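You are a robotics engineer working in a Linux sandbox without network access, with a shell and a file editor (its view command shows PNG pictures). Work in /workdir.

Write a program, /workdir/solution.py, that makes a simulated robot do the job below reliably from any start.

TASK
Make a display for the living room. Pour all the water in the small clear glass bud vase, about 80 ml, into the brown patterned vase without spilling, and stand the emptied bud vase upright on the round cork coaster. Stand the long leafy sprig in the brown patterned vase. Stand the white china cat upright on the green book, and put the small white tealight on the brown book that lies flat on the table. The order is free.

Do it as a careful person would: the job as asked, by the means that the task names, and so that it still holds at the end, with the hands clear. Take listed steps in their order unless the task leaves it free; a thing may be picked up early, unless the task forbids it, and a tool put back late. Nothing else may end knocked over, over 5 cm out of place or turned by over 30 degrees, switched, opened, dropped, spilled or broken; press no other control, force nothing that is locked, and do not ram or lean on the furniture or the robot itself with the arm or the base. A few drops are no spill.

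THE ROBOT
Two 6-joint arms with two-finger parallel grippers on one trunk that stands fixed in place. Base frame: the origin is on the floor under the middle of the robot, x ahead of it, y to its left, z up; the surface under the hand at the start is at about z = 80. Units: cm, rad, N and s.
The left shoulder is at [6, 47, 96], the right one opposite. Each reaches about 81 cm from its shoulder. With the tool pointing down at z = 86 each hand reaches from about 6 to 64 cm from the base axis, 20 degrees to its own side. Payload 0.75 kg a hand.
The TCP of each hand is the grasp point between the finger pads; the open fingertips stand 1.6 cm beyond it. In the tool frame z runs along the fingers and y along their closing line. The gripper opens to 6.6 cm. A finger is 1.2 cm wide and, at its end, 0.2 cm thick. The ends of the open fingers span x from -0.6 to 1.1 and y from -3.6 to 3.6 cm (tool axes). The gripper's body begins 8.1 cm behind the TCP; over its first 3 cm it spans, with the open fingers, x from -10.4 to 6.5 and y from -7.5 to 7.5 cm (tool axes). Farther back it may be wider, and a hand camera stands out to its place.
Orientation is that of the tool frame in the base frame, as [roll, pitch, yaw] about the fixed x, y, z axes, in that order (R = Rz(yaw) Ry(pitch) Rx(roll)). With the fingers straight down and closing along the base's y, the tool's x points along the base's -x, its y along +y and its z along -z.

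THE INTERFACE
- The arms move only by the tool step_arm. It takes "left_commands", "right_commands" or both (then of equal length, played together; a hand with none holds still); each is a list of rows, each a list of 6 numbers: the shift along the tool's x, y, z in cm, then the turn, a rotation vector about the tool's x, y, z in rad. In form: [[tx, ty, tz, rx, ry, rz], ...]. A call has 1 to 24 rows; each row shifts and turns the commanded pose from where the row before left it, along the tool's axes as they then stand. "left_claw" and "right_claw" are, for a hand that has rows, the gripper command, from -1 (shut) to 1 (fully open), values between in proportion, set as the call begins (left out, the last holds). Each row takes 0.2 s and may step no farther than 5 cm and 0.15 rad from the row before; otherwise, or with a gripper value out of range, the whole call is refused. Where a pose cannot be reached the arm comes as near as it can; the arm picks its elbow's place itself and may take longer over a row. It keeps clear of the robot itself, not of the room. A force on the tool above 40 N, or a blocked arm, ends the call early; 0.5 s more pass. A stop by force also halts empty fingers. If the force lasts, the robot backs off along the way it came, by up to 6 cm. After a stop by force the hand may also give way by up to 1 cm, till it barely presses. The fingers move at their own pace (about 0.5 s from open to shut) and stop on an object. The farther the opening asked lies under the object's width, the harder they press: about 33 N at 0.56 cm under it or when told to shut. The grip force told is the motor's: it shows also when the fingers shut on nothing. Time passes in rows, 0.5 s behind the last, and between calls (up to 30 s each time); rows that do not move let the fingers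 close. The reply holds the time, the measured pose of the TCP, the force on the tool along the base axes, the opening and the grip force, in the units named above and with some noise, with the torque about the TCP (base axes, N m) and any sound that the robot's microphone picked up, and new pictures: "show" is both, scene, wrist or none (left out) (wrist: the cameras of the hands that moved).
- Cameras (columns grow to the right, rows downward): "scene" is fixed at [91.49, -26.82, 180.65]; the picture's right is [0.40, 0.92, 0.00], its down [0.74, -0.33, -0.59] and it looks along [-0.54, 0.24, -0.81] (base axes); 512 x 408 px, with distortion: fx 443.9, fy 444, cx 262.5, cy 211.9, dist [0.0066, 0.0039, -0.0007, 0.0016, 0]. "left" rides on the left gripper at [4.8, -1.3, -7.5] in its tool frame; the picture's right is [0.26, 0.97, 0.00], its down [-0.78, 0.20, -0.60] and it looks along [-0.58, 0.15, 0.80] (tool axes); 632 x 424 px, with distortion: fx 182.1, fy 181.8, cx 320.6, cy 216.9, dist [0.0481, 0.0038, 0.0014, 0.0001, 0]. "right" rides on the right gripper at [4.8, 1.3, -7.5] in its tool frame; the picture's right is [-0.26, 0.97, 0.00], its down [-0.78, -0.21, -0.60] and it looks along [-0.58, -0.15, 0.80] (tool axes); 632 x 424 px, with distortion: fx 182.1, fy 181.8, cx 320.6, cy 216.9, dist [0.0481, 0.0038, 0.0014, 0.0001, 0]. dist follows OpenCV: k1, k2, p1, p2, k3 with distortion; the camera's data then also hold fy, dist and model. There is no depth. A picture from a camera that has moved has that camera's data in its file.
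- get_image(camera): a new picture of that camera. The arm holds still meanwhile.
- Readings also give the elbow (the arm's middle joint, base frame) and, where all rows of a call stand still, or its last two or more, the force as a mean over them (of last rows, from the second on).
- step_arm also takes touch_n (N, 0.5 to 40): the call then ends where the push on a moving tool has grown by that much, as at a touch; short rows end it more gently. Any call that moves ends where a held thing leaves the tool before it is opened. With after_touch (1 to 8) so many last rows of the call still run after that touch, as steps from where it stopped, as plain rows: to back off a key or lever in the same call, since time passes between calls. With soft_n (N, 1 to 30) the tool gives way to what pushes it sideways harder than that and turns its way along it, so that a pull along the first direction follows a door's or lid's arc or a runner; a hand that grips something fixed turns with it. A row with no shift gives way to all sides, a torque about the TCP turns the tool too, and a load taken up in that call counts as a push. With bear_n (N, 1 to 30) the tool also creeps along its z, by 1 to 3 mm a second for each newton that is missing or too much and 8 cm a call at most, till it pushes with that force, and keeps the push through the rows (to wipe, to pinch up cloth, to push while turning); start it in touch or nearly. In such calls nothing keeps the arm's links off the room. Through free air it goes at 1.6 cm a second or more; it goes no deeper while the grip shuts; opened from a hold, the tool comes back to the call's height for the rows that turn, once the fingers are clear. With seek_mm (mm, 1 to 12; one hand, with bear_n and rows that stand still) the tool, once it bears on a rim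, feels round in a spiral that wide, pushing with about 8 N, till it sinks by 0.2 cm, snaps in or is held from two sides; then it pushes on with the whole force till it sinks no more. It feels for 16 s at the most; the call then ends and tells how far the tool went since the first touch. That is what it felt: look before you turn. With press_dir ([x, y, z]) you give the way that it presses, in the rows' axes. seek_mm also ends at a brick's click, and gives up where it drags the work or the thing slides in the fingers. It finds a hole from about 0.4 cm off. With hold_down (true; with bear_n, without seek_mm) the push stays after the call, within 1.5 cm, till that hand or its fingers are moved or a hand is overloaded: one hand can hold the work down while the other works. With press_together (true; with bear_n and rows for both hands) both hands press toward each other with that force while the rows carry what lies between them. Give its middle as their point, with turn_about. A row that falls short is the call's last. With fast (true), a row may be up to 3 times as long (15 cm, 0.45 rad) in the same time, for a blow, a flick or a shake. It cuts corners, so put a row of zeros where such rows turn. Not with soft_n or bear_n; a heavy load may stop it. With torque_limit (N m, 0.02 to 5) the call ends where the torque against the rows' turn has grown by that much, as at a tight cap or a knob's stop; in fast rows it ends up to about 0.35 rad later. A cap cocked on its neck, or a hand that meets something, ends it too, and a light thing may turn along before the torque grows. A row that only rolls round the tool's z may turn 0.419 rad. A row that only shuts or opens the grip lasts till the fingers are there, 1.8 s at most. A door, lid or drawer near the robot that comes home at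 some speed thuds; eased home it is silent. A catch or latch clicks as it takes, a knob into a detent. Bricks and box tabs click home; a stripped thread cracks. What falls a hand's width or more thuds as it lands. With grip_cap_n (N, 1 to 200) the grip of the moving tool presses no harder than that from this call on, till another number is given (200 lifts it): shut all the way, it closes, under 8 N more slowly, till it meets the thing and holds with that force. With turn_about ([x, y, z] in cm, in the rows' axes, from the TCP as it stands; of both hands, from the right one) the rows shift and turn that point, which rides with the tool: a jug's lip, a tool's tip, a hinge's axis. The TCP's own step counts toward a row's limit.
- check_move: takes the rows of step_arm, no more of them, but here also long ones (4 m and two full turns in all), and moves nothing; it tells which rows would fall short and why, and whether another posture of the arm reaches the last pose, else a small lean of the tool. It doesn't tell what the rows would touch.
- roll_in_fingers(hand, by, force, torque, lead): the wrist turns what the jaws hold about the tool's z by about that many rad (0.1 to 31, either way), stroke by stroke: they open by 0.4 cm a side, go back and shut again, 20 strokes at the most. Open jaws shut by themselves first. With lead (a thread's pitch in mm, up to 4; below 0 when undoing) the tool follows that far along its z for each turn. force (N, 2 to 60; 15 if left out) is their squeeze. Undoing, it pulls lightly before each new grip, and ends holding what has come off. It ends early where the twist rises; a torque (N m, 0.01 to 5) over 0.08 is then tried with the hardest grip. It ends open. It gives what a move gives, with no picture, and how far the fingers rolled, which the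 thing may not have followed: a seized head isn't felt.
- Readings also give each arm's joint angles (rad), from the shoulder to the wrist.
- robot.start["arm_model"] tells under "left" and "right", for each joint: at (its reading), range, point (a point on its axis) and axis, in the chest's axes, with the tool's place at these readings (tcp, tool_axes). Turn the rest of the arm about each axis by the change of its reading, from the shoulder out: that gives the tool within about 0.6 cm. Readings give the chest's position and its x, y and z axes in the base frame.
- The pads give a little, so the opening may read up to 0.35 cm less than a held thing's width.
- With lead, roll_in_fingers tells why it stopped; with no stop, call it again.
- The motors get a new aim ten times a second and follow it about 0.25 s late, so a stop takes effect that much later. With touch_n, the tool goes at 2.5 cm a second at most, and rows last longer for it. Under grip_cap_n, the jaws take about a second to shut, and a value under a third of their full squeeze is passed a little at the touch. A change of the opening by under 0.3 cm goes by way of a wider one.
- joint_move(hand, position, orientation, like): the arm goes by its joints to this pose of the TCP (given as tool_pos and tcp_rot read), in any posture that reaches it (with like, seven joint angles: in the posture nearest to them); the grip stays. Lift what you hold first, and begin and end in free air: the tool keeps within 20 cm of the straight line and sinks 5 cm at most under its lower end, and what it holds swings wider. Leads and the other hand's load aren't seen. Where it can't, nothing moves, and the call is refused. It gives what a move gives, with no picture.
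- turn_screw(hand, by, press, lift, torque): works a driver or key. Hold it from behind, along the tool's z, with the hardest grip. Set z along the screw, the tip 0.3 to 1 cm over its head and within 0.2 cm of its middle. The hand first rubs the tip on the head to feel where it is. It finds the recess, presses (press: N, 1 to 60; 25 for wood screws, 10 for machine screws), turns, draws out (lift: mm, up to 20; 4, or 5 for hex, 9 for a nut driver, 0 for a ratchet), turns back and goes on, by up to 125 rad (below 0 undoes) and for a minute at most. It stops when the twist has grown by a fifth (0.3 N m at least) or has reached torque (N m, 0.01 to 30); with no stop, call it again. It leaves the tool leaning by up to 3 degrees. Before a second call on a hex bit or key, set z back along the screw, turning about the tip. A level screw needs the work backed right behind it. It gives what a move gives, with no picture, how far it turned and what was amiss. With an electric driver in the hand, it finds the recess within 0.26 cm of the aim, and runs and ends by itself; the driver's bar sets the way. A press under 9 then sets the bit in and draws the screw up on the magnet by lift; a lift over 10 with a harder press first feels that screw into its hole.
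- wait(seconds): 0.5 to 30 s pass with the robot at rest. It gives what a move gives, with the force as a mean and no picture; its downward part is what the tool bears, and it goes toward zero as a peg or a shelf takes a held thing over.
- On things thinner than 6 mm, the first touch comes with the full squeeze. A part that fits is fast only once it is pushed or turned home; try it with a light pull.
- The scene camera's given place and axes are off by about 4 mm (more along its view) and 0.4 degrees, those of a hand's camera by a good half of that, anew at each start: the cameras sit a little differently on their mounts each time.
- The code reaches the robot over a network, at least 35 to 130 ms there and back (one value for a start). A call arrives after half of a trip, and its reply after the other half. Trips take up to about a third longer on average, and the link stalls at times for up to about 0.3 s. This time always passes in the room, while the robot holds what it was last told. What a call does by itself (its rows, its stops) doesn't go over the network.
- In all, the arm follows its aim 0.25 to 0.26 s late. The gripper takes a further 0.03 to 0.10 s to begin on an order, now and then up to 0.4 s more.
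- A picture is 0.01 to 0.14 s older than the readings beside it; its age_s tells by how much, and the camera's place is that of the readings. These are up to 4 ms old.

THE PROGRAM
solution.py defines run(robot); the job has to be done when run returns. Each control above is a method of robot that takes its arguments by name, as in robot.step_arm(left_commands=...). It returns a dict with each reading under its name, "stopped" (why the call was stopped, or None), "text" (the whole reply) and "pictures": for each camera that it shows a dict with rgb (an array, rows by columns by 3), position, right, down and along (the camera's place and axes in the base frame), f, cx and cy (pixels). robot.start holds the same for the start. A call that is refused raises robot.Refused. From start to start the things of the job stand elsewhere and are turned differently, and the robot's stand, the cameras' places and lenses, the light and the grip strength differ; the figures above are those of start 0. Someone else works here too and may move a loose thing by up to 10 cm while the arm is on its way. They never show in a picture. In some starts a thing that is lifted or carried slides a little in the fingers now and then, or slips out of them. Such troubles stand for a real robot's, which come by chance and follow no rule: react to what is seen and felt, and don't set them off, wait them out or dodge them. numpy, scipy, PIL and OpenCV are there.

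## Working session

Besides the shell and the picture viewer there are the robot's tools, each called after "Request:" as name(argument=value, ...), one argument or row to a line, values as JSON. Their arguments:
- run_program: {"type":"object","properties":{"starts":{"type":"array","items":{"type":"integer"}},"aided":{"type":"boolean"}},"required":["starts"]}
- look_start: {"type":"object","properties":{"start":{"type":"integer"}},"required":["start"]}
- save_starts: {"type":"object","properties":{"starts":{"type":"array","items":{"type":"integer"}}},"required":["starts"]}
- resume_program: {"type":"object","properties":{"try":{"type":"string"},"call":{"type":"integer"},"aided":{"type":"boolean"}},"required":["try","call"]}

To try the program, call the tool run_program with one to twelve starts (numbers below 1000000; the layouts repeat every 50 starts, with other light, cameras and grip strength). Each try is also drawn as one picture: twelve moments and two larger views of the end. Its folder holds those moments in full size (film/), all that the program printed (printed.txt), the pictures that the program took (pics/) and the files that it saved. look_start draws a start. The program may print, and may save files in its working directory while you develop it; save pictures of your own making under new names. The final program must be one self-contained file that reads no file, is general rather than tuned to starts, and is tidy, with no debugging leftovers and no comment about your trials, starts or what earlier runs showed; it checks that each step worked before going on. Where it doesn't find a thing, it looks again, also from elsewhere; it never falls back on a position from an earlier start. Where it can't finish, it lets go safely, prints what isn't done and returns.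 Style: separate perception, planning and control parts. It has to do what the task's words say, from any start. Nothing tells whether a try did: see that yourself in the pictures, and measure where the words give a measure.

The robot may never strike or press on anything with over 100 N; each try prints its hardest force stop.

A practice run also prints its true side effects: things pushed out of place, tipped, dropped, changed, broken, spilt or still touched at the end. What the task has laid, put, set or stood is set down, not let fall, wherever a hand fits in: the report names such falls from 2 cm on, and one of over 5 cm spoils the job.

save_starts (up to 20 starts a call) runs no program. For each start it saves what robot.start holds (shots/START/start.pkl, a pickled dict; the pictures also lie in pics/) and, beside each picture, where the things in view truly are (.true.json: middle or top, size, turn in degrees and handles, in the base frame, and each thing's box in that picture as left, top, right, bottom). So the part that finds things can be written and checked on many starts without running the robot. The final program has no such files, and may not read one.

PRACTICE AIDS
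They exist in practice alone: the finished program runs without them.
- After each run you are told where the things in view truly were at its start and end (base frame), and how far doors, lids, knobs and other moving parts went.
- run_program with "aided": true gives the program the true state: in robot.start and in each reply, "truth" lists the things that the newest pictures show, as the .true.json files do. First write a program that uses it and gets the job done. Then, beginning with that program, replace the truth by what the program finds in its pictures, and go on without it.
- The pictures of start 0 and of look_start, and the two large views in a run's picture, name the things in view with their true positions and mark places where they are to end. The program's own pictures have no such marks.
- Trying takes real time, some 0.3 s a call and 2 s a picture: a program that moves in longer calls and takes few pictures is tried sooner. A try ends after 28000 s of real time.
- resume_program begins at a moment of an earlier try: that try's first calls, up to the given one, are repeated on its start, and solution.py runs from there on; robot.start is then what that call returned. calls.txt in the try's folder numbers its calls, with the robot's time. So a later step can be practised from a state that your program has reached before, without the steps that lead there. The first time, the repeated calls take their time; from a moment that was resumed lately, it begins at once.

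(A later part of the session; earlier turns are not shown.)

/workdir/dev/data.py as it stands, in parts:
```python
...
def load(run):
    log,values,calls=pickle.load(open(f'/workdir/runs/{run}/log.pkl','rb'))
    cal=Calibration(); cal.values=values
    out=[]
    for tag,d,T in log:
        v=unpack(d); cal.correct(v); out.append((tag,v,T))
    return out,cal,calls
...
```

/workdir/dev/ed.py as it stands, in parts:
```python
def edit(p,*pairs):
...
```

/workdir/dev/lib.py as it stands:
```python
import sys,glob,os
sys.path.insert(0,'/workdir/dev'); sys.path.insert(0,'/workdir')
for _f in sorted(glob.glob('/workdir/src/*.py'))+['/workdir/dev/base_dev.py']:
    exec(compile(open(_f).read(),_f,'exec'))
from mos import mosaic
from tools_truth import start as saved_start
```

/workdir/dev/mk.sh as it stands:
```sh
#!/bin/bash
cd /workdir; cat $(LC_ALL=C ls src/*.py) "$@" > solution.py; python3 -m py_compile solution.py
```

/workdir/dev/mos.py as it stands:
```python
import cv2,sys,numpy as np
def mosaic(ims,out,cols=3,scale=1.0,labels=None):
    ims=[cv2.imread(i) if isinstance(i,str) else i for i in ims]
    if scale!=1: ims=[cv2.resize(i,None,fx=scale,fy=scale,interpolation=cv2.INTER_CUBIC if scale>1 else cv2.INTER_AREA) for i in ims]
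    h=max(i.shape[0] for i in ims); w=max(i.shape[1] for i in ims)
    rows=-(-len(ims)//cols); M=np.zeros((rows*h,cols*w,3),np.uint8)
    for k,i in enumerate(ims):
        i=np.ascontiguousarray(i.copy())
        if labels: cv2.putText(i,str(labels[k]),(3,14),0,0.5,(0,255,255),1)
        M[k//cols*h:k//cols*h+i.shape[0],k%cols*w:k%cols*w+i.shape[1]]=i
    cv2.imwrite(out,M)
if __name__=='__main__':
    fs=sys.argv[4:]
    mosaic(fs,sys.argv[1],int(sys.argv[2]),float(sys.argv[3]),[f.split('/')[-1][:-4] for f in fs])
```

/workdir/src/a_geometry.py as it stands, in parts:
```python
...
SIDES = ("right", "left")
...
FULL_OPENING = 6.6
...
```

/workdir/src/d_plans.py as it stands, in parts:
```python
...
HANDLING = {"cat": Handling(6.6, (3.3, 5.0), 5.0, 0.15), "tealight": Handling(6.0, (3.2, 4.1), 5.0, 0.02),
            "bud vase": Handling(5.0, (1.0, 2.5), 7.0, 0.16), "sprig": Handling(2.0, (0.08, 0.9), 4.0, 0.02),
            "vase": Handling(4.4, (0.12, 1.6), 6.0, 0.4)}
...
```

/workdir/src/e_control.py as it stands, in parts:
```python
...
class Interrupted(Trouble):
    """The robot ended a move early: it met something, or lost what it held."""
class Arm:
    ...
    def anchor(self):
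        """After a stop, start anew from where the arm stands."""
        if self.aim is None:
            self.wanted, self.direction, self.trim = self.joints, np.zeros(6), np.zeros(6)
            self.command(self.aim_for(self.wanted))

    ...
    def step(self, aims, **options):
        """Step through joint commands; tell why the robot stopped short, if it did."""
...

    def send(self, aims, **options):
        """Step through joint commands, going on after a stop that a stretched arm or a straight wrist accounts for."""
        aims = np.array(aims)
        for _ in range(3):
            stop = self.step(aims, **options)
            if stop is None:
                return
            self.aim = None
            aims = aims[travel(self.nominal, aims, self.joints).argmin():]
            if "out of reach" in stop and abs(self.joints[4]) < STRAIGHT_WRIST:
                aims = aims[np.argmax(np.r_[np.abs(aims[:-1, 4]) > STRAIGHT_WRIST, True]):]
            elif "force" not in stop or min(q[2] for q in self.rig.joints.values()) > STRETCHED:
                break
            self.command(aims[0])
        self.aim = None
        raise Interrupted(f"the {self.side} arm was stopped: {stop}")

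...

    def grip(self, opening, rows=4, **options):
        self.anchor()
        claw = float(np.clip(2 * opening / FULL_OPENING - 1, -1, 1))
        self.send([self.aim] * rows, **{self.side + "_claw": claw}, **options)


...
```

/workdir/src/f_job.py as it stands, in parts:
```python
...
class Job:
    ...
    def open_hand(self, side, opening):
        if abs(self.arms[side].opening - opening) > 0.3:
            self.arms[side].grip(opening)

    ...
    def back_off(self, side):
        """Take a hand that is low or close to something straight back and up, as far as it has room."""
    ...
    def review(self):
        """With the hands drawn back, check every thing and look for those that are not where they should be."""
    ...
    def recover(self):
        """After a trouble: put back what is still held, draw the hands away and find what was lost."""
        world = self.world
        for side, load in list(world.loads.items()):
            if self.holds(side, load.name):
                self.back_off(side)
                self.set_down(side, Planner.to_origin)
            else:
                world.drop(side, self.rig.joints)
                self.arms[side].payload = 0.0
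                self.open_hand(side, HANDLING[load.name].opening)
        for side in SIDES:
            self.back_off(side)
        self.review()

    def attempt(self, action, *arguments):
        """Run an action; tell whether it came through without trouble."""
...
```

```bash
cd /workdir; cp -r src src_old9; grep -n "\.grip(\|\.send(\|\.step(" src/*.py; cd dev; cat ed.py; python3 - <<'E'
from ed import edit
edit('src/e_control.py',
('''    def send(self, aims, **options):
''','''    def send(self, aims):
'''),
('''            stop = self.step(aims, **options)
            if stop is None:
                return
            self.aim = None
            aims = aims[travel''','''            stop = self.step(aims)
            if stop is None:
                return
            self.aim = None
            aims = aims[travel'''),
('''    def grip(self, opening, rows=4, **options):
        self.anchor()
        claw = float(np.clip(2 * opening / FULL_OPENING - 1, -1, 1))
        self.send([self.aim] * rows, **{self.side + "_claw": claw}, **options)
''','''    def grip(self, opening, rows=4):
        """Set the fingers with the arm at rest; after a stop it rests where it has got to, and they go on."""
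        claw = float(np.clip(2 * opening / FULL_OPENING - 1, -1, 1))
        for _ in range(3):
            self.anchor()
            stop = self.step([self.aim] * rows, **{self.side + "_claw": claw})
            if stop is None:
                return
            self.aim = None
        raise Interrupted(f"the {self.side} hand was stopped: {stop}")
'''))
edit('src/f_job.py',
('''                self.open_hand(side, HANDLING[load.name].opening)
        for side in SIDES:
            self.back_off(side)
        self.review()
''','''                self.open_hand(side, HANDLING[load.name].opening)
        for side, arm in self.arms.items():
            self.open_hand(side, min(FULL_OPENING, arm.opening + 1.5))
            self.back_off(side)
        self.review()
'''),
('''"""After a trouble: put back what is still held, draw the hands away and find what was lost."""''',
 '''"""After a trouble: put back what is still held, ease the fingers, draw them away and find what was lost."""'''))
E
cd ..; diff -r src src_old9; cat dev/fake.py | head -120; cat dev/fuzz.py
```

```text
src/e_control.py:101:            stop = self.step(aims, **options)
src/e_control.py:126:            self.send([self.aim_for(q) for q in steps])
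src/e_control.py:150:            self.send([self.aim_for(self.wanted)])
src/e_control.py:155:        self.send([self.aim] * rows, **{self.side + "_claw": claw}, **options)
src/f_job.py:61:            self.arms[side].grip(opening)
src/f_job.py:240:        arm.grip(0, rows=6)
src/f_job.py:299:        arm.grip(arm.opening + 0.6)
src/f_job.py:300:        arm.grip(max(HANDLING[name].opening, 3.0))
def edit(p,*pairs):
    p='/workdir/'+p; s=open(p).read()
    for a,b in pairs:
        if isinstance(a,tuple):
            i=s.index(a[0]); j=s.index(a[1],i) if a[1] else len(s); s=s[:i]+b+s[j:]
        else:
            assert s.count(a)==1,(s.count(a),a); s=s.replace(a,b)
    open(p,'w').write(s)
diff -r src/e_control.py src_old9/e_control.py
97c97
<     def send(self, aims):
---
>     def send(self, aims, **options):
101c101
<             stop = self.step(aims)
---
>             stop = self.step(aims, **options)
152,153c152,153
<     def grip(self, opening, rows=4):
<         """Set the fingers with the arm at rest; after a stop it rests where it has got to, and they go on."""
---
>     def grip(self, opening, rows=4, **options):
>         self.anchor()
155,161c155
<         for _ in range(3):
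<             self.anchor()
<             stop = self.step([self.aim] * rows, **{self.side + "_claw": claw})
<             if stop is None:
<                 return
<             self.aim = None
<         raise Interrupted(f"the {self.side} hand was stopped: {stop}")
---
>         self.send([self.aim] * rows, **{self.side + "_claw": claw}, **options)
diff -r src/f_job.py src_old9/f_job.py
441c441
<         """After a trouble: put back what is still held, ease the fingers, draw them away and find what was lost."""
---
>         """After a trouble: put back what is still held, draw the hands away and find what was lost."""
451,452c451
<         for side, arm in self.arms.items():
<             self.open_hand(side, min(FULL_OPENING, arm.opening + 1.5))
---
>         for side in SIDES:
# kinematic stand-in for the robot with mocked perception, to catch programming errors before a try
from lib import *
import lib, json, os, traceback
def free_inverse(ch,p,A,near):
    g=lib.__dict__; lo,hi,sw=g['JOINT_LOW'],g['JOINT_HIGH'],g['STRAIGHT_WRIST']
    g['JOINT_LOW'],g['JOINT_HIGH'],g['STRAIGHT_WRIST']=lo-0.11,hi+0.11,0
    qs=[ch.inverse(p,A,b) for b in (1.,-1.)]
    g['JOINT_LOW'],g['JOINT_HIGH'],g['STRAIGHT_WRIST']=lo,hi,sw
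    return min(qs,key=lambda q:np.nan_to_num(np.abs(q-near).sum(),nan=np.inf))
WIDTH={'cat':3.85,'tealight':3.65,'bud vase':1.6,'sprig':0.44}
class Fake:
    class Refused(Exception): pass
    def __init__(s,i,seed=None):
        s.start=saved_start(i); s.r=dict(s.start); s.q={k:from_reading(k,s.r[k+'_joint angles']) for k in SIDES}
        s.q={k:q-Arm(None,k).lag(q)[0] for k,q in s.q.items()}
        s.n=s.p=0; s.W=saved_world(i); s.held={}; s.low=(9,''); s.rng=np.random.default_rng(seed); s.move=None if seed is None else s.rng.choice(list(HANDLING)+['vase','coaster'])
        s.notes=[]; s.act={}
    def real(s,k):
        a=Arm(None,k); a.payload=HANDLING[s.held[k][0]].mass if k in s.held else 0
        sag,fr=a.lag(s.q[k]); s.act[k]=np.clip(s.act.get(k,s.q[k]+sag),s.q[k]+sag-fr,s.q[k]+sag+fr); return s.act[k]
    def tool(s,k): return Pose(*NOMINAL[k].forward(s.real(k)))
    def out(s,text=''):
        s.n+=1
        for k in SIDES: s.r[k+'_joint angles']=to_reading(k,s.real(k))
        s.r['stopped']=None; s.r['text']=text; return dict(s.r)
    def joint_move(s,hand,position,orientation,like): s.q[hand]=from_reading(hand,like); return s.out()
    def wait(s,seconds): s.r['t']+=seconds; return s.out()
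    def get_image(s,camera): s.p+=1; return {'pictures':s.start['pictures']}
    def disturb(s,side):
        if s.move is None or any(n==s.move for n,_ in s.held.values()): return
        p=s.W[s.move]; mid=p.place(surface(s.move)).mean(0)
        if norm(s.tool(side).position-mid)<(22 if s.move=='vase' else 14):
            for _ in range(50):
                new=p.shifted(s.rng.uniform(5,10)*heading(np.array(s.rng.uniform(0,6.3)))); pts=new.place(surface(s.move))
                if pts[:,0].min()>27 and all(obstacle(n,o).distance(pts).min()>2 for n,o in s.W.items() if n!=s.move):
                    s.W[s.move]=new; s.notes.append(f'moved {s.move} {(new.position-p.position)[:2]}'); break
            s.move=None
    def step_arm(s,**k):
        for side in SIDES:
            if side+'_claw' in k:
                o=3.3*(k[side+'_claw']+1); t=s.tool(side)
                if side in s.held and o>WIDTH[s.held[side][0]]+0.2: s.held.pop(side)
                if o<0.1:
                    for n,w in WIDTH.items():
                        pts=s.W[n].place(np.linspace(0,{'sprig':19,'bud vase':12,'cat':9,'tealight':1,'vase':0}[n],40)[:,None]*UP)
                        if norm(pts-t.place([0.37,0,0.8])).min()<1.5: o=w; s.held[side]=(n,t.inverse()*s.W[n])
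                s.r[side+'_opening']=o
            for row in k.get(side+'_commands',[]):
                assert norm(np.array(row[:3]))<=5 and norm(np.array(row[3:]))<=0.15
                p,A=NOMINAL[side].forward(s.q[side]); q=free_inverse(NOMINAL[side],p+A@row[:3],A@from_rotvec(row[3:]),s.q[side])
                if not np.isfinite(q).all(): s.notes.append(f'!!! unreachable row {s.q[side]}'); return s.out('out of reach')
                if np.abs(q-s.q[side]).max()>0.5: s.notes.append(f'!!! jump {s.q[side]} {q}')
                s.q[side]=q; s.r['t']+=0.2; s.real(side)
                if side in s.held: s.W[s.held[side][0]]=s.tool(side)*s.held[side][1]
                for n,o in s.W.items():
                    if all(n!=h for h,_ in s.held.values()):
                        c=Space(NOMINAL[side],{n:obstacle(n,o)},6,(),(n,)).clearance(s.real(side))[0]
                        s.low=min(s.low,(round(float(c),2),n))
            if side+'_commands' in k: s.disturb(side)
        s.r['t']+=0.6
        return s.out()
def mock(f):
    Calibration.fit=lambda s,v:True
    Rig.look=lambda s,c:(setattr(f,'p',f.p+1),type('V',(),dict(joints=s.joints,source=c)))[1]
    def learn(s,views):
        s.things=dict(f.W); s.missing=set(); g=level_grid((32,66),(-40,20),2.0,TABLE).reshape(-1,3)
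        s.bare=g[np.min([obstacle(n,p).distance(g+0.3*UP) for n,p in f.W.items()],0)>4]
    def search(s,name,views,reach=np.inf): s.things[name]=f.W[name]; s.missing.discard(name); return True
    def follow(s,name,views,measure):
        p=f.W[name]
        if name!='sprig': p=standing(at_height(p.position,s.things[name].position[2]),bearing(p.axes[:,0]))
        s.things[name]=p
    def follow_load(s,side,views): s.loads[side].pose=s.tool(side,views[-1].joints).inverse()*f.W[s.loads[side].name]
    World.learn,World.search,World.follow,World.follow_load=learn,search,follow,follow_load
    World.water_line=lambda s,v:0.0; World.leaves_over_vase=lambda s,v:1.0
PICK=Job.pick
if __name__=='__main__':
    for a in sys.argv[1:]:
        i,_,seed=a.partition(':'); f=Fake(int(i),int(seed) if seed else None); mock(f); t=time.process_time()
        picks=[]; Job.pick=lambda s,n,u,*a_: (lambda r:(picks.append(n[0]+r[0].upper()+('*' if u.__name__ in ('offer','to_middle') else '')),r)[1])(PICK(s,n,u,*a_))
        try: run(f)
        except Exception: traceback.print_exc()
        W=f.W; off=[round(float(norm((W[a_].position-W[b].position)[:2])),1) for a_,b in list(GOALS.items())+[('sprig','vase')]]
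        print(a,'calls',f.n,'pics',f.p,'t',round(f.r['t']),'cpu',round(time.process_time()-t),'low',f.low,'off',off,*picks,f.notes[:4],flush=True)
# random troubles on the kinematic stand-in, to shake out exceptions in the recovery paths
from fake import *
import io, contextlib
WIDTH['vase']=0.6
def land(f,name,p,rng):
    c=p.place(surface(name)).mean(0); c[:2]+=rng.normal(size=2)*1.5; c[0]=max(c[0],27); c[2]=TABLE
    if name=='sprig':
        b=bearing(p.axes[:,2])+rng.normal()*0.5
        return standing(c,b+np.pi/2)*Pose(np.array([0,18,STEM_HEIGHT]),turn(0,np.pi/2))
    for s in GOALS.values():
        l=f.W[s].inverse().place(c)[0]
        if s in BOOKS and np.all(np.abs(l[:2])<BOOK[:2]/2): c[2]=TABLE+BOOK[2]
    if name in FALLEN and rng.random()<0.6:
        ls=lying_poses(name); return standing(c,rng.uniform(0,6.3))*ls[rng.integers(len(ls))]
    return standing(c,rng.uniform(0,6.3))
class Fuzz(Fake):
    def step_arm(s,**k):
        rng=s.rng
        for side in SIDES:
            if side+'_claw' in k and k[side+'_claw']<-0.99 and toppled('vase',s.W['vase']) and norm(s.tool(side).position-s.W['vase'].place(18*UP)[0])<4:
                s.held[side]=('vase',s.tool(side).inverse()*s.W['vase']); s.r[side+'_opening']=0.6; return s.out()
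        for side in list(s.held):
            if side+'_commands' in k and side+'_claw' not in k and rng.random()<s.slip:
                k[side+'_commands']=k[side+'_commands'][:rng.integers(1,len(k[side+'_commands'])+1)]
                Fake.step_arm(s,**k); n=s.held.pop(side)[0]; s.W[n]=land(s,n,s.W[n],rng); s.r[side+'_opening']=0.0; s.notes.append('slip '+n+'*'*bool(toppled(n,s.W[n])))
                return dict(s.out(),stopped='the held thing left the tool')
        if s.n>40 and rng.random()<s.slip/25 and not any(n=='vase' for n,_ in s.held.values()):
            s.W['vase']=land(s,'vase',s.W['vase'],rng); s.notes.append('vase'+'*'*bool(toppled('vase',s.W['vase'])))
        if s.n>40 and rng.random()<s.slip/6:
            s.notes.append('force'); return dict(s.out(),stopped='force above 40 N')
        return Fake.step_arm(s,**k)
def mock2(f):
    mock(f); rng=f.rng
    def search(s,name,views,reach=np.inf):
        if rng.random()<f.blind or name==f.never: return False
        s.things[name]=f.W[name]; s.missing.discard(name); return True
    def follow(s,name,views,measure):
        p=f.W[name]
        if rng.random()<f.blind/20 or toppled(name,p)!=toppled(name,s.things[name]): s.missing.add(name); return
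        if name!='sprig' and not toppled(name,p): p=standing(at_height(p.position,s.things[name].position[2]),bearing(p.axes[:,0]))
        s.things[name]=p; s.missing.discard(name)
    L=World.learn
    def learn(s,views):
        L(s,views)
        for n in FOUND:
            if rng.random()<f.blind/4 or n==f.never: del s.things[n]; s.missing.add(n)
    World.search,World.follow,World.learn=search,follow,learn
    World.leaves_over_vase=lambda s,v:float(f.W['sprig'].axes[2,2]>0.8)
    def rake(job):
        RAKE(job); p=f.W['sprig']; c=anchor('sprig',p); d=nearer(NOMINAL['right'],p)
        new=p.position+6*d; R=swing(unit((p.position-c)*[1,1,0]),unit((new-c)*[1,1,0])); f.W['sprig']=Pose(c+R@(p.position-c),R@p.axes); job.observe('sprig')
    Job.rake=rake
RAKE=Job.rake
for seed in range(int(sys.argv[1]),int(sys.argv[2])):
    i=seed%38; f=Fuzz(i,seed); f.slip=f.rng.choice([0.03,0.08]); f.blind=f.rng.choice([0,0.3]); f.never=f.rng.choice(list(FOUND)) if f.rng.random()<0.1 else None; mock2(f); t=time.process_time()
    buf=io.StringIO()
    try:
        with contextlib.redirect_stdout(buf): run(f)
    except Exception: print('CRASH',repr(sys.exc_info()[1]),[(x.name,x.lineno) for x in traceback.extract_tb(sys.exc_info()[2])[-6:]])
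    W=f.W; off=[round(float(norm((W[a_].position-W[b].position)[:2])),1) for a_,b in list(GOALS.items())+[('sprig','vase')]]
    lines=buf.getvalue().strip().split('\n'); bad=[l for l in lines if l.startswith('Not')]
    print(seed,'calls',f.n,'cpu',round(time.process_time()-t),'off',off,'held',list(f.held),f.never or '',[n[:14] for n in f.notes],[b[4:24] for b in bad],sorted({l[9:60] for l in lines if l.startswith('Trouble') and 'stopped' not in l}) if bad else '',flush=True)
```

```bash
cd /workdir; export OMP_NUM_THREADS=1 OPENBLAS_NUM_THREADS=1; dev/mk.sh; awk 'length>120{print FILENAME": "FNR}' solution.py; grep -n -i "harness\|truth\|pickle\|open(" solution.py; cd dev; (timeout 400 python3 fake.py 0 9:3 17:5 > /tmp/f1.txt 2>&1 &) ; timeout 400 python3 fuzz.py 300 304; cat /tmp/f1.txt; python3 -m pyflakes ../solution.py 2>&1 | head
```

```text
300 calls 246 cpu 29 off [0.0, 0.0, 22.8, 0.0] held []  ['moved cat [ 6.', 'slip cat', 'slip bud vase*', 'force', 'slip sprig', 'slip sprig', 'force', 'force'] ['done: empty the bud ', 'done: pour without s'] ['no grasp on the bud vase is within reach.']
301 calls 136 cpu 21 off [0.0, 0.0, 13.5, 0.0] held []  ['moved tealight', 'force', 'slip bud vase*'] ['done: empty the bud '] ['no grasp on the bud vase is within reach.']
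302 calls 191 cpu 29 off [0.0, 4.8, 20.2, 0.0] held []  ['moved vase [-1', 'slip cat', 'force', 'vase', 'slip tealight', 'slip tealight', 'slip bud vase', 'force', 'force'] ['done: empty the bud '] ['no grasp on the bud vase is within reach.']
303 calls 120 cpu 19 off [0.0, 0.0, 0.0, 0.0] held []  ['moved bud vase'] [] 
0 calls 121 pics 94 t 350 cpu 18 low (1.32, 'sprig') off [0.0, 0.0, 0.0, 0.0] cL tR bR sR []
9:3 calls 130 pics 103 t 367 cpu 21 low (1.9, 'vase') off [0.0, 0.0, 0.0, 0.0] cL tR bR sL* sR ['moved vase [ 2.04 -5.84]']
17:5 calls 122 pics 94 t 353 cpu 21 low (1.78, 'vase') off [0.0, 0.0, 0.0, 0.0] cL tR bR sR ['moved vase [-8.99 -0.95]']
python3.13: No module named pyflakes
```

Request:
run_program(
  starts=[250,255,259,262,268,271,276,281,289,291,295,298],
  aided=false,
)

```text
start 250: the program ran to its end; ended at 430 s after 231 calls; force stops 0; side effects: none; picture: runs/036_start250/film.png
truly, at the start (base frame, cm): bud vase middle [50.2, -13.7, 87.5], turned -172.0 degrees; brown patterned vase middle [41.2, 0.6, 89.5], turned 103.0 degrees; coaster middle [34.8, -19.6, 80.3], turned -23.0 degrees; bay sprig middle [60.1, -1.0, 80.5], turned 0.0 degrees; white china cat middle [28.8, 18.7, 85.1], turned 89.0 degrees; book middle [33.5, 35.3, 81.2], turned -180.0 degrees; tealight middle [38.2, 15.1, 80.8], turned -89.0 degrees; book middle [33.5, -36.7, 81.2], turned -180.0 degrees
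truly, at the end (base frame, cm): bud vase middle [34.7, -19.4, 88.1], turned -163.0 degrees; brown patterned vase middle [41.2, 0.6, 89.5], turned 103.0 degrees; coaster middle [34.9, -19.6, 80.3], turned -23.0 degrees; bay sprig middle [40.2, -1.1, 98.4], turned 133.0 degrees; white china cat middle [33.6, 35.2, 87.5], turned 161.0 degrees; book middle [33.5, 35.2, 81.2], turned 180.0 degrees; tealight middle [33.7, -36.6, 83.2], turned 32.0 degrees; book middle [33.7, -36.3, 81.2], turned -180.0 degrees
truly, parts that move: water mister trigger turns from 0 (shut) to 20 (open) degrees: -0 at the start, -0 to -0 on the way, -0 at the end; third table drawer slides from 0 (shut) to 340 (open) mm: 0 at the start, 0 to 0 on the way, 0 at the end; radio tuning knob turns from 0 (shut) to 270 (open) degrees: 0 at the start, 0 to 0 on the way, 0 at the end; radio volume knob turns from 0 (shut) to 270 (open) degrees: 0 at the start, 0 to 0 on the way, 0 at the end; second table drawer slides from 0 (shut) to 340 (open) mm: 0 at the start, 0 to 0 on the way, 0 at the end; right table drawer slides from 0 (shut) to 340 (open) mm: 0 at the start, 0 to 0 on the way, 0 at the end

start 255: the program ran to its end; ended at 470 s after 253 calls; force stops 1, the hardest at 40 N; side effects: none; picture: runs/036_start255/film.png
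truly, at the start (base frame, cm): bud vase middle [55.4, -23.1, 87.5], turned 35.0 degrees; brown patterned vase middle [49.2, -4.1, 89.5], turned 57.0 degrees; coaster middle [39.4, -23.0, 80.3], turned 167.0 degrees; bay sprig middle [65.1, -6.0, 80.5], turned 0.0 degrees; white china cat middle [36.2, 9.0, 85.1], turned 29.0 degrees; book middle [38.5, 30.2, 81.2], turned -180.0 degrees; tealight middle [38.2, -5.9, 80.8], turned 43.0 degrees; book middle [38.5, -41.8, 81.2], turned -180.0 degrees
truly, at the end (base frame, cm): bud vase middle [39.9, -22.6, 88.1], turned 45.0 degrees; brown patterned vase middle [49.2, -4.1, 89.5], turned 57.0 degrees; coaster middle [39.4, -23.0, 80.3], turned 167.0 degrees; bay sprig middle [47.6, -5.3, 98.5], turned 102.0 degrees; white china cat middle [38.4, 30.3, 87.5], turned -30.0 degrees; book middle [38.5, 30.2, 81.2], turned -179.0 degrees; tealight middle [38.8, -41.9, 83.2], turned -148.0 degrees; book middle [38.8, -42.2, 81.2], turned 180.0 degrees
truly, parts that move: water mister trigger turns from 0 (shut) to 20 (open) degrees: -0 at the start, -0 to -0 on the way, -0 at the end; third table drawer slides from 0 (shut) to 340 (open) mm: 0 at the start, 0 to 0 on the way, 0 at the end; radio tuning knob turns from 0 (shut) to 270 (open) degrees: 0 at the start, 0 to 0 on the way, 0 at the end; radio volume knob turns from 0 (shut) to 270 (open) degrees: 0 at the start, 0 to 0 on the way, 0 at the end; second table drawer slides from 0 (shut) to 340 (open) mm: 0 at the start, 0 to 0 on the way, 0 at the end

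start 259: the program ran to its end; ended at 408 s after 226 calls; force stops 0; side effects: none; picture: runs/036_start259/film.png
truly, at the start (base frame, cm): bud vase middle [49.6, -30.3, 87.5], turned 173.0 degrees; brown patterned vase middle [47.6, -3.7, 89.5], turned 8.0 degrees; coaster middle [35.8, -18.9, 80.3], turned -119.0 degrees; bay sprig middle [60.1, -6.0, 80.5], turned 0.0 degrees; white china cat middle [33.5, 14.6, 85.1], turned -125.0 degrees; book middle [33.5, 30.3, 81.2], turned -180.0 degrees; tealight middle [29.1, -8.0, 80.8], turned 168.0 degrees; book middle [33.5, -41.7, 81.2], turned -180.0 degrees
truly, at the end (base frame, cm): bud vase middle [35.8, -18.7, 88.1], turned -168.0 degrees; brown patterned vase middle [47.6, -3.7, 89.5], turned 8.0 degrees; coaster middle [35.8, -18.9, 80.3], turned -119.0 degrees; bay sprig middle [45.8, -4.6, 98.5], turned 107.0 degrees; white china cat middle [33.6, 30.2, 87.5], turned -29.0 degrees; book middle [33.5, 30.2, 81.2], turned -179.0 degrees; tealight middle [33.9, -41.3, 83.2], turned 119.0 degrees; book middle [33.6, -41.3, 81.2], turned 180.0 degrees
truly, parts that move: water mister trigger turns from 0 (shut) to 20 (open) degrees: -0 at the start, -0 to -0 on the way, -0 at the end; third table drawer slides from 0 (shut) to 340 (open) mm: 0 at the start, 0 to 0 on the way, 0 at the end; radio tuning knob turns from 0 (shut) to 270 (open) degrees: 0 at the start, 0 to 0 on the way, 0 at the end; radio volume knob turns from 0 (shut) to 270 (open) degrees: 0 at the start, 0 to 0 on the way, 0 at the end; second table drawer slides from 0 (shut) to 340 (open) mm: 0 at the start, 0 to 0 on the way, 0 at the end

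start 262: the program ran to its end; ended at 431 s after 231 calls; force stops 0; side effects: none; picture: runs/036_start262/film.png
truly, at the start (base frame, cm): bud vase middle [46.2, -16.0, 87.5], turned -120.0 degrees; brown patterned vase middle [42.3, 0.9, 89.5], turned 79.0 degrees; coaster middle [32.6, -15.0, 80.3], turned -56.0 degrees; bay sprig middle [60.1, -1.0, 80.5], turned 0.0 degrees; white china cat middle [36.3, 15.0, 85.1], turned 13.0 degrees; book middle [33.5, 35.3, 81.2], turned -180.0 degrees; tealight middle [31.3, 7.2, 80.8], turned 145.0 degrees; book middle [33.5, -36.7, 81.2], turned -180.0 degrees
truly, at the end (base frame, cm): bud vase middle [32.3, -15.1, 88.1], turned -110.0 degrees; brown patterned vase middle [42.3, 0.9, 89.5], turned 79.0 degrees; coaster middle [32.7, -14.9, 80.3], turned -56.0 degrees; bay sprig middle [40.5, 0.0, 98.5], turned 106.0 degrees; white china cat middle [33.6, 35.2, 87.5], turned -20.0 degrees; book middle [33.5, 35.3, 81.2], turned -179.0 degrees; tealight middle [33.7, -36.9, 83.2], turned -44.0 degrees; book middle [33.5, -36.6, 81.2], turned -180.0 degrees
truly, parts that move: water mister trigger turns from 0 (shut) to 20 (open) degrees: -0 at the start, -0 to -0 on the way, -0 at the end; third table drawer slides from 0 (shut) to 340 (open) mm: 0 at the start, 0 to 0 on the way, 0 at the end; radio tuning knob turns from 0 (shut) to 270 (open) degrees: 0 at the start, 0 to 0 on the way, 0 at the end; radio volume knob turns from 0 (shut) to 270 (open) degrees: 0 at the start, 0 to 0 on the way, 0 at the end; second table drawer slides from 0 (shut) to 340 (open) mm: 0 at the start, 0 to 0 on the way, 0 at the end

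start 268: the program ran to its end; ended at 433 s after 232 calls; force stops 0; side effects: none; picture: runs/036_start268/film.png
truly, at the start (base frame, cm): bud vase middle [46.8, -12.9, 87.5], turned -97.0 degrees; brown patterned vase middle [48.7, -0.2, 89.5], turned -11.0 degrees; coaster middle [36.0, -22.1, 80.3], turned -86.0 degrees; bay sprig middle [60.1, -6.0, 80.5], turned 0.0 degrees; white china cat middle [42.0, 16.0, 85.1], turned 74.0 degrees; book middle [33.5, 30.2, 81.2], turned -180.0 degrees; tealight middle [32.9, 10.6, 80.8], turned 92.0 degrees; book middle [33.5, -41.8, 81.2], turned -180.0 degrees
truly, at the end (base frame, cm): bud vase middle [35.9, -22.4, 88.1], turned -97.0 degrees; brown patterned vase middle [48.7, -0.2, 89.5], turned -10.0 degrees; coaster middle [36.0, -22.1, 80.3], turned -86.0 degrees; bay sprig middle [47.0, -1.0, 98.5], turned 94.0 degrees; white china cat middle [33.4, 29.9, 87.5], turned 151.0 degrees; book middle [33.5, 30.2, 81.2], turned -178.0 degrees; tealight middle [33.3, -42.3, 83.2], turned 161.0 degrees; book middle [33.3, -42.0, 81.2], turned -180.0 degrees
truly, parts that move: water mister trigger turns from 0 (shut) to 20 (open) degrees: -0 at the start, -0 to -0 on the way, -0 at the end; third table drawer slides from 0 (shut) to 340 (open) mm: 0 at the start, 0 to 0 on the way, 0 at the end; radio tuning knob turns from 0 (shut) to 270 (open) degrees: 0 at the start, 0 to 0 on the way, 0 at the end; radio volume knob turns from 0 (shut) to 270 (open) degrees: 0 at the start, 0 to 0 on the way, 0 at the end; second table drawer slides from 0 (shut) to 340 (open) mm: 0 at the start, 0 to 0 on the way, 0 at the end; right table drawer slides from 0 (shut) to 340 (open) mm: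 0 at the start, 0 to 0 on the way, 0 at the end

start 271: the program ran to its end; ended at 458 s after 254 calls; force stops 0; side effects: none; picture: runs/036_start271/film.png
truly, at the start (base frame, cm): bud vase middle [48.6, -26.8, 87.5], turned 167.0 degrees; brown patterned vase middle [35.4, 3.8, 89.5], turned 3.0 degrees; coaster middle [33.7, -25.2, 80.3], turned -21.0 degrees; bay sprig middle [60.1, -6.0, 80.5], turned 0.0 degrees; white china cat middle [49.5, 14.0, 85.1], turned -162.0 degrees; book middle [33.5, 30.2, 81.2], turned -180.0 degrees; tealight middle [31.5, -9.7, 80.8], turned 82.0 degrees; book middle [33.5, -41.8, 81.2], turned -180.0 degrees
truly, at the end (base frame, cm): bud vase middle [34.0, -25.7, 88.1], turned -164.0 degrees; brown patterned vase middle [35.4, 3.8, 89.5], turned 3.0 degrees; coaster middle [33.7, -25.2, 80.3], turned -21.0 degrees; bay sprig middle [35.2, 1.8, 98.5], turned 152.0 degrees; white china cat middle [33.6, 29.8, 87.5], turned 151.0 degrees; book middle [33.5, 30.2, 81.2], turned -178.0 degrees; tealight middle [33.6, -41.9, 83.2], turned 62.0 degrees; book middle [33.5, -41.8, 81.2], turned -180.0 degrees
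truly, parts that move: water mister trigger turns from 0 (shut) to 20 (open) degrees: -0 at the start, -0 to -0 on the way, -0 at the end; third table drawer slides from 0 (shut) to 340 (open) mm: 0 at the start, 0 to 0 on the way, 0 at the end; radio tuning knob turns from 0 (shut) to 270 (open) degrees: 0 at the start, 0 to 0 on the way, 0 at the end; radio volume knob turns from 0 (shut) to 270 (open) degrees: 0 at the start, 0 to 0 on the way, 0 at the end; second table drawer slides from 0 (shut) to 340 (open) mm: 0 at the start, 0 to 0 on the way, 0 at the end
Trouble: the left arm was stopped: stopped in row 9 (left hand): the held thing left the tool; the commanded pose is now the measured one.

start 276: the program ran to its end; ended at 440 s after 256 calls; force stops 0; side effects: none; picture: runs/036_start276/film.png
truly, at the start (base frame, cm): bud vase middle [49.5, -21.3, 87.5], turned 4.0 degrees; brown patterned vase middle [44.8, 2.5, 89.5], turned -102.0 degrees; coaster middle [32.6, -14.3, 80.3], turned -75.0 degrees; bay sprig middle [60.1, -6.0, 80.5], turned 0.0 degrees; white china cat middle [31.9, 7.4, 85.1], turned 55.0 degrees; book middle [33.5, 30.2, 81.2], turned -180.0 degrees; tealight middle [29.3, -2.6, 80.8], turned -46.0 degrees; book middle [33.5, -41.8, 81.2], turned -180.0 degrees
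truly, at the end (base frame, cm): bud vase middle [32.4, -14.5, 88.1], turned 23.0 degrees; brown patterned vase middle [44.8, 2.5, 89.5], turned -102.0 degrees; coaster middle [32.6, -14.3, 80.3], turned -75.0 degrees; bay sprig middle [44.0, 0.7, 98.4], turned 144.0 degrees; white china cat middle [33.5, 29.9, 87.5], turned 151.0 degrees; book middle [33.5, 30.2, 81.2], turned -178.0 degrees; tealight middle [33.6, -42.2, 83.2], turned -96.0 degrees; book middle [33.7, -42.0, 81.2], turned -180.0 degrees
truly, parts that move: water mister trigger turns from 0 (shut) to 20 (open) degrees: -0 at the start, -0 to -0 on the way, -0 at the end; third table drawer slides from 0 (shut) to 340 (open) mm: 0 at the start, 0 to 0 on the way, 0 at the end; radio tuning knob turns from 0 (shut) to 270 (open) degrees: 0 at the start, 0 to 0 on the way, 0 at the end; radio volume knob turns from 0 (shut) to 270 (open) degrees: 0 at the start, 0 to 0 on the way, 0 at the end; second table drawer slides from 0 (shut) to 340 (open) mm: 0 at the start, 0 to 0 on the way, 0 at the end; right table drawer slides from 0 (shut) to 340 (open) mm: 0 at the start, 0 to 0 on the way, 0 at the end

start 281: the program ran to its end; ended at 429 s after 227 calls; force stops 0; side effects: none; picture: runs/036_start281/film.png
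truly, at the start (base frame, cm): bud vase middle [45.3, -33.0, 87.5], turned 11.0 degrees; brown patterned vase middle [37.7, -8.7, 89.5], turned 8.0 degrees; coaster middle [34.0, -25.8, 80.3], turned 101.0 degrees; bay sprig middle [60.1, -11.0, 80.5], turned 0.0 degrees; white china cat middle [47.4, 7.3, 85.1], turned -140.0 degrees; book middle [33.5, 25.2, 81.2], turned -180.0 degrees; tealight middle [31.8, 1.8, 80.8], turned -103.0 degrees; book middle [33.5, -46.8, 81.2], turned -180.0 degrees
truly, at the end (base frame, cm): bud vase middle [34.2, -26.1, 88.1], turned 51.0 degrees; brown patterned vase middle [37.7, -8.7, 89.5], turned 8.0 degrees; coaster middle [34.0, -25.8, 80.3], turned 101.0 degrees; bay sprig middle [37.8, -6.8, 98.5], turned 175.0 degrees; white china cat middle [33.5, 25.2, 87.5], turned -70.0 degrees; book middle [33.5, 25.2, 81.2], turned -178.0 degrees; tealight middle [33.7, -46.8, 83.2], turned 98.0 degrees; book middle [33.5, -46.8, 81.2], turned -180.0 degrees
truly, parts that move: water mister trigger turns from 0 (shut) to 20 (open) degrees: -0 at the start, -0 to -0 on the way, -0 at the end; third table drawer slides from 0 (shut) to 340 (open) mm: 0 at the start, 0 to 0 on the way, 0 at the end; radio tuning knob turns from 0 (shut) to 270 (open) degrees: 0 at the start, 0 to 0 on the way, 0 at the end; radio volume knob turns from 0 (shut) to 270 (open) degrees: 0 at the start, 0 to 0 on the way, 0 at the end; second table drawer slides from 0 (shut) to 340 (open) mm: 0 at the start, 0 to 0 on the way, 0 at the end

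start 289: the program ran to its end; ended at 555 s after 298 calls; force stops 3, the hardest at 40 N; side effects: none; picture: runs/036_start289/film.png
truly, at the start (base frame, cm): bud vase middle [53.2, -17.9, 87.5], turned -52.0 degrees; brown patterned vase middle [53.4, -4.0, 89.5], turned -160.0 degrees; coaster middle [40.1, -19.7, 80.3], turned 90.0 degrees; bay sprig middle [65.1, -6.0, 80.5], turned 0.0 degrees; white china cat middle [55.2, 7.1, 85.1], turned 1.0 degrees; book middle [38.5, 30.2, 81.2], turned -180.0 degrees; tealight middle [36.6, 1.1, 80.8], turned -65.0 degrees; book middle [38.5, -41.8, 81.2], turned -180.0 degrees
truly, at the end (base frame, cm): bud vase middle [40.0, -19.6, 88.1], turned -42.0 degrees; brown patterned vase middle [53.4, -4.0, 89.5], turned -160.0 degrees; coaster middle [40.1, -19.7, 80.3], turned 90.0 degrees; bay sprig middle [54.7, -5.1, 98.2], turned 95.0 degrees; white china cat middle [39.0, 30.2, 87.5], turned -108.0 degrees; book middle [38.5, 30.2, 81.2], turned -177.0 degrees; tealight middle [38.8, -42.1, 83.2], turned -114.0 degrees; book middle [38.6, -42.0, 81.2], turned -178.0 degrees
truly, parts that move: water mister trigger turns from 0 (shut) to 20 (open) degrees: -0 at the start, -0 to -0 on the way, -0 at the end; third table drawer slides from 0 (shut) to 340 (open) mm: 0 at the start, 0 to 0 on the way, 0 at the end; radio tuning knob turns from 0 (shut) to 270 (open) degrees: 0 at the start, 0 to 0 on the way, 0 at the end; radio volume knob turns from 0 (shut) to 270 (open) degrees: 0 at the start, 0 to 0 on the way, 0 at the end
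Trouble: the left arm was stopped: stopped (left hand): the force on the tool passed its limit at 40 N (the readings are from after the stop); the commanded pose is now the measured one.

start 291: the program ran to its end; ended at 485 s after 255 calls; force stops 0; side effects: none; picture: runs/036_start291/film.png
truly, at the start (base frame, cm): bud vase middle [46.7, -31.2, 87.5], turned 132.0 degrees; brown patterned vase middle [48.6, -10.6, 89.5], turned -95.0 degrees; coaster middle [32.3, -35.3, 80.3], turned 180.0 degrees; bay sprig middle [60.1, -16.0, 80.5], turned 0.0 degrees; white china cat middle [41.6, 6.1, 85.1], turned 154.0 degrees; book middle [33.5, 20.2, 81.2], turned -180.0 degrees; tealight middle [37.8, -13.0, 80.8], turned -24.0 degrees; book middle [33.5, -51.8, 81.2], turned -180.0 degrees
truly, at the end (base frame, cm): bud vase middle [32.2, -35.4, 88.1], turned 173.0 degrees; brown patterned vase middle [48.6, -10.6, 89.5], turned -95.0 degrees; coaster middle [32.3, -35.3, 80.3], turned 180.0 degrees; bay sprig middle [48.5, -10.7, 98.6], turned 151.0 degrees; white china cat middle [33.5, 20.7, 87.5], turned 6.0 degrees; book middle [33.5, 20.2, 81.2], turned 176.0 degrees; tealight middle [33.4, -51.9, 83.2], turned 121.0 degrees; book middle [33.5, -51.9, 81.2], turned -180.0 degrees
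truly, parts that move: water mister trigger turns from 0 (shut) to 20 (open) degrees: -0 at the start, -0 to -0 on the way, -0 at the end; third table drawer slides from 0 (shut) to 340 (open) mm: 0 at the start, 0 to 0 on the way, 0 at the end; radio tuning knob turns from 0 (shut) to 270 (open) degrees: 0 at the start, 0 to 0 on the way, 0 at the end; radio volume knob turns from 0 (shut) to 270 (open) degrees: 0 at the start, 0 to 0 on the way, 0 at the end; second table drawer slides from 0 (shut) to 340 (open) mm: 0 at the start, 0 to 0 on the way, 0 at the end
Trouble: the left arm was stopped: stopped in row 9 (left hand): the held thing left the tool; the commanded pose is now the measured one.

start 295: the program ran to its end; ended at 471 s after 256 calls; force stops 0; side effects: none; picture: runs/036_start295/film.png
truly, at the start (base frame, cm): bud vase middle [48.6, -30.5, 87.5], turned 84.0 degrees; brown patterned vase middle [45.9, -10.0, 89.5], turned -56.0 degrees; coaster middle [33.6, -24.0, 80.3], turned 174.0 degrees; bay sprig middle [60.1, -11.0, 80.5], turned 0.0 degrees; white china cat middle [31.8, 1.7, 85.1], turned -22.0 degrees; book middle [33.5, 25.2, 81.2], turned -180.0 degrees; tealight middle [34.0, -8.8, 80.8], turned 110.0 degrees; book middle [33.5, -46.8, 81.2], turned -180.0 degrees
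truly, at the end (base frame, cm): bud vase middle [33.9, -24.2, 88.1], turned 95.0 degrees; brown patterned vase middle [50.9, -18.2, 89.5], turned -52.0 degrees; coaster middle [33.6, -24.0, 80.3], turned 174.0 degrees; bay sprig middle [50.0, -19.7, 98.2], turned 73.0 degrees; white china cat middle [33.5, 25.0, 87.5], turned -42.0 degrees; book middle [33.5, 25.2, 81.2], turned -176.0 degrees; tealight middle [33.8, -46.7, 83.2], turned 61.0 degrees; book middle [33.5, -46.8, 81.2], turned 180.0 degrees
truly, parts that move: water mister trigger turns from 0 (shut) to 20 (open) degrees: -0 at the start, -0 to -0 on the way, -0 at the end; third table drawer slides from 0 (shut) to 340 (open) mm: 0 at the start, 0 to 0 on the way, 0 at the end; radio tuning knob turns from 0 (shut) to 270 (open) degrees: 0 at the start, 0 to 0 on the way, 0 at the end; radio volume knob turns from 0 (shut) to 270 (open) degrees: 0 at the start, 0 to 0 on the way, 0 at the end; second table drawer slides from 0 (shut) to 340 (open) mm: 0 at the start, 0 to 0 on the way, 0 at the end

start 298: the program ran to its end; ended at 509 s after 272 calls; force stops 0; side effects: bay sprig was dropped, not set down; picture: runs/036_start298/film.png
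truly, at the start (base frame, cm): bud vase middle [55.8, -26.9, 87.5], turned 85.0 degrees; brown patterned vase middle [49.6, -5.4, 89.5], turned -42.0 degrees; coaster middle [42.8, -24.4, 80.3], turned 155.0 degrees; bay sprig middle [65.1, -6.0, 80.5], turned 0.0 degrees; white china cat middle [35.5, 15.0, 85.1], turned 34.0 degrees; book middle [38.5, 30.2, 81.2], turned -180.0 degrees; tealight middle [38.2, -7.0, 80.8], turned 59.0 degrees; book middle [38.5, -41.8, 81.2], turned -180.0 degrees
truly, at the end (base frame, cm): bud vase middle [42.8, -24.8, 88.1], turned 99.0 degrees; brown patterned vase middle [49.6, -5.4, 89.5], turned -42.0 degrees; coaster middle [42.8, -24.4, 80.3], turned 155.0 degrees; bay sprig middle [38.4, -16.3, 80.4], turned 89.0 degrees; white china cat middle [38.7, 30.3, 87.5], turned -30.0 degrees; book middle [38.5, 30.2, 81.2], turned -179.0 degrees; tealight middle [38.7, -41.9, 83.2], turned -123.0 degrees; book middle [38.7, -42.2, 81.2], turned 178.0 degrees
truly, parts that move: water mister trigger turns from 0 (shut) to 20 (open) degrees: -0 at the start, -0 to -0 on the way, -0 at the end; third table drawer slides from 0 (shut) to 340 (open) mm: 0 at the start, 0 to 0 on the way, 0 at the end; radio tuning knob turns from 0 (shut) to 270 (open) degrees: 0 at the start, 0 to 0 on the way, 0 at the end; radio volume knob turns from 0 (shut) to 270 (open) degrees: 0 at the start, 0 to 0 on the way, 0 at the end; second table drawer slides from 0 (shut) to 340 (open) mm: 0 at the start, 0 to 0 on the way, 0 at the end
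Trouble: the right arm was stopped: stopped in row 13 (right hand): the held thing left the tool; the commanded pose is now the measured one.
```

View /workdir/runs/036_start298/film.png

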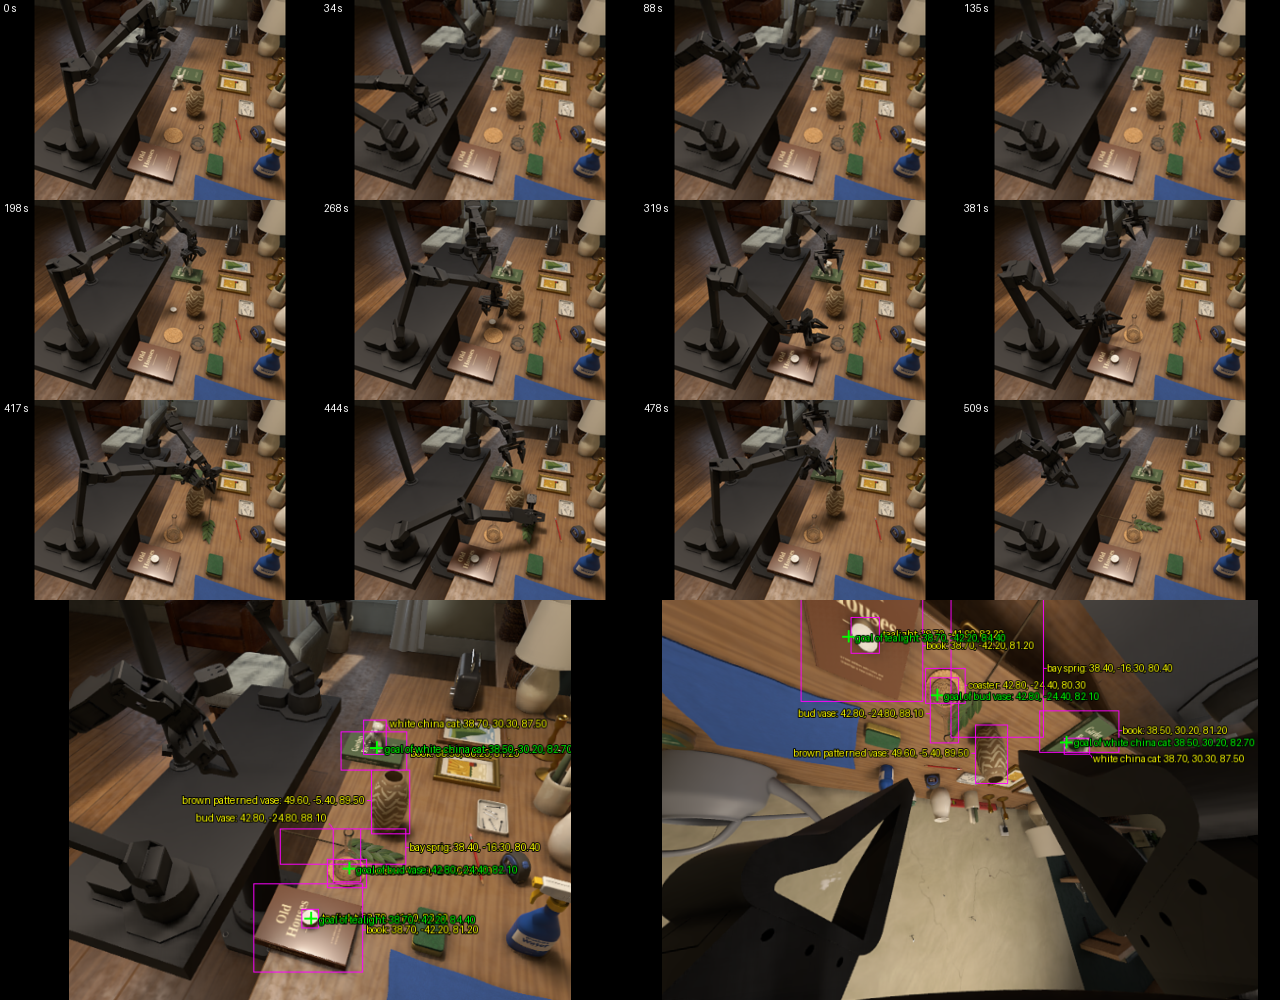

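```bash
cd /workdir; ls runs/036_start298 runs/036_start298/film; cat runs/036_start298/printed.txt; sed -n 165,280p runs/036_start298/calls.txt | cut -c1-150; ls runs/036_start298/pics | grep png | tail -60 | tr '\n' ' '; cat dev/pv.py
```

```text
runs/036_start298:
calls.txt
film
film.png
pics
printed.txt
solution.py

runs/036_start298/film:
00_0s.png
01_34s.png
02_88s.png
03_135s.png
04_198s.png
05_268s.png
06_319s.png
07_381s.png
08_417s.png
09_444s.png
10_478s.png
11_509s.png
Trouble: the right arm was stopped: stopped in row 13 (right hand): the held thing left the tool; the commanded pose is now the measured one.
165 332.3 s step_arm
166 336.4 s step_arm
167 336.5 s get_image
168 336.6 s get_image
169 336.7 s get_image
170 339.9 s step_arm
171 340.7 s step_arm
172 340.8 s get_image
173 340.9 s get_image
174 341.1 s get_image
175 343.2 s step_arm
176 346.9 s step_arm
177 350.6 s step_arm
178 356.2 s wait
179 361.6 s step_arm
180 363.1 s step_arm
181 363.2 s get_image
182 363.3 s get_image
183 363.4 s get_image
184 368.5 s step_arm
185 368.6 s get_image
186 368.7 s get_image
187 368.8 s get_image
188 371.5 s step_arm
189 372.3 s step_arm
190 373.1 s step_arm
191 373.2 s get_image
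192 373.3 s get_image
193 373.4 s get_image
194 375.6 s step_arm
195 377.3 s step_arm
196 378.9 s step_arm
197 381.3 s step_arm
198 381.4 s get_image
199 381.6 s get_image
200 381.7 s get_image
201 383.6 s step_arm
202 389.1 s step_arm
203 390.3 s step_arm
204 392.8 s step_arm
205 396.2 s step_arm
206 398.2 s step_arm
207 401.7 s step_arm
208 405.1 s step_arm
209 405.2 s get_image
210 405.4 s get_image
211 405.5 s get_image
212 407.6 s step_arm
213 409.4 s step_arm
214 414.7 s step_arm
215 416.8 s step_arm
216 416.9 s get_image
217 417.0 s get_image
218 417.1 s get_image
219 421.9 s step_arm
220 423.7 s step_arm
221 427.5 s step_arm
222 430.7 s step_arm
223 432.7 s step_arm
224 436.6 s step_arm
225 440.4 s step_arm
226 440.5 s get_image
227 440.6 s get_image
228 440.9 s get_image
229 442.8 s step_arm
230 443.6 s step_arm
231 443.7 s get_image
232 443.9 s get_image
233 444.0 s get_image
234 445.9 s step_arm
235 448.0 s step_arm
236 450.4 s step_arm
237 452.4 s step_arm
238 457.3 s step_arm
239 462.2 s step_arm
240 467.2 s step_arm
241 467.3 s get_image
242 467.4 s get_image
243 467.5 s get_image
244 469.6 s step_arm
245 470.4 s step_arm
246 471.3 s step_arm
247 474.2 s step_arm
248 474.3 s get_image
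249 474.4 s get_image
250 474.6 s get_image
251 478.1 s step_arm
252 478.2 s get_image
253 478.3 s get_image
254 478.4 s get_image
255 481.5 s step_arm
256 483.8 s step_arm
257 485.4 s step_arm
258 488.0 s step_arm
259 489.6 s step_arm
260 495.2 s step_arm
261 497.0 s step_arm
262 499.4 s step_arm
263 499.6 s get_image
264 499.7 s get_image
265 499.8 s get_image
266 500.1 s get_image
267 502.2 s step_arm
268 502.3 s get_image
269 504.8 s step_arm
270 504.9 s get_image
271 506.9 s step_arm
272 509.4 s step_arm
156_scene.png 157_right.png 158_left.png 160_scene.png 161_right.png 162_left.png 167_scene.png 168_right.png 169_left.png 177_scene.png 178_right.png 179_left.png 183_scene.png 184_right.png 185_left.png 191_scene.png 192_right.png 193_left.png 196_scene.png 197_right.png 198_left.png 206_scene.png 207_right.png 208_left.png 210_scene.png 211_right.png 212_left.png 216_scene.png 217_right.png 218_left.png 223_scene.png 224_right.png 225_left.png 235_scene.png 236_right.png 237_left.png 242_scene.png 243_right.png 244_left.png 253_scene.png 254_right.png 255_left.png 258_scene.png 259_right.png 260_left.png 269_scene.png 270_right.png 271_left.png 276_scene.png 277_right.png 278_left.png 280_scene.png 281_right.png 282_left.png 291_scene.png 292_right.png 293_left.png 294_scene.png 296_right.png 298_left.png import cv2,glob,os,sys
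from mos import mosaic
run,sel=sys.argv[1],[int(x) for x in sys.argv[2].split(',')]
ims=[]
for n in sel:
    f=glob.glob(f'/workdir/runs/{run}/pics/{n:03d}_*.png')[0]
    im=cv2.imread(f); im=(255*(im/255.)**0.75).astype('uint8'); cv2.putText(im,os.path.basename(f),(5,18),0,0.6,(0,255,255),1); ims.append(im)
mosaic(ims,'/workdir/view/a.png',int(sys.argv[3]) if len(sys.argv)>3 else 3)
```

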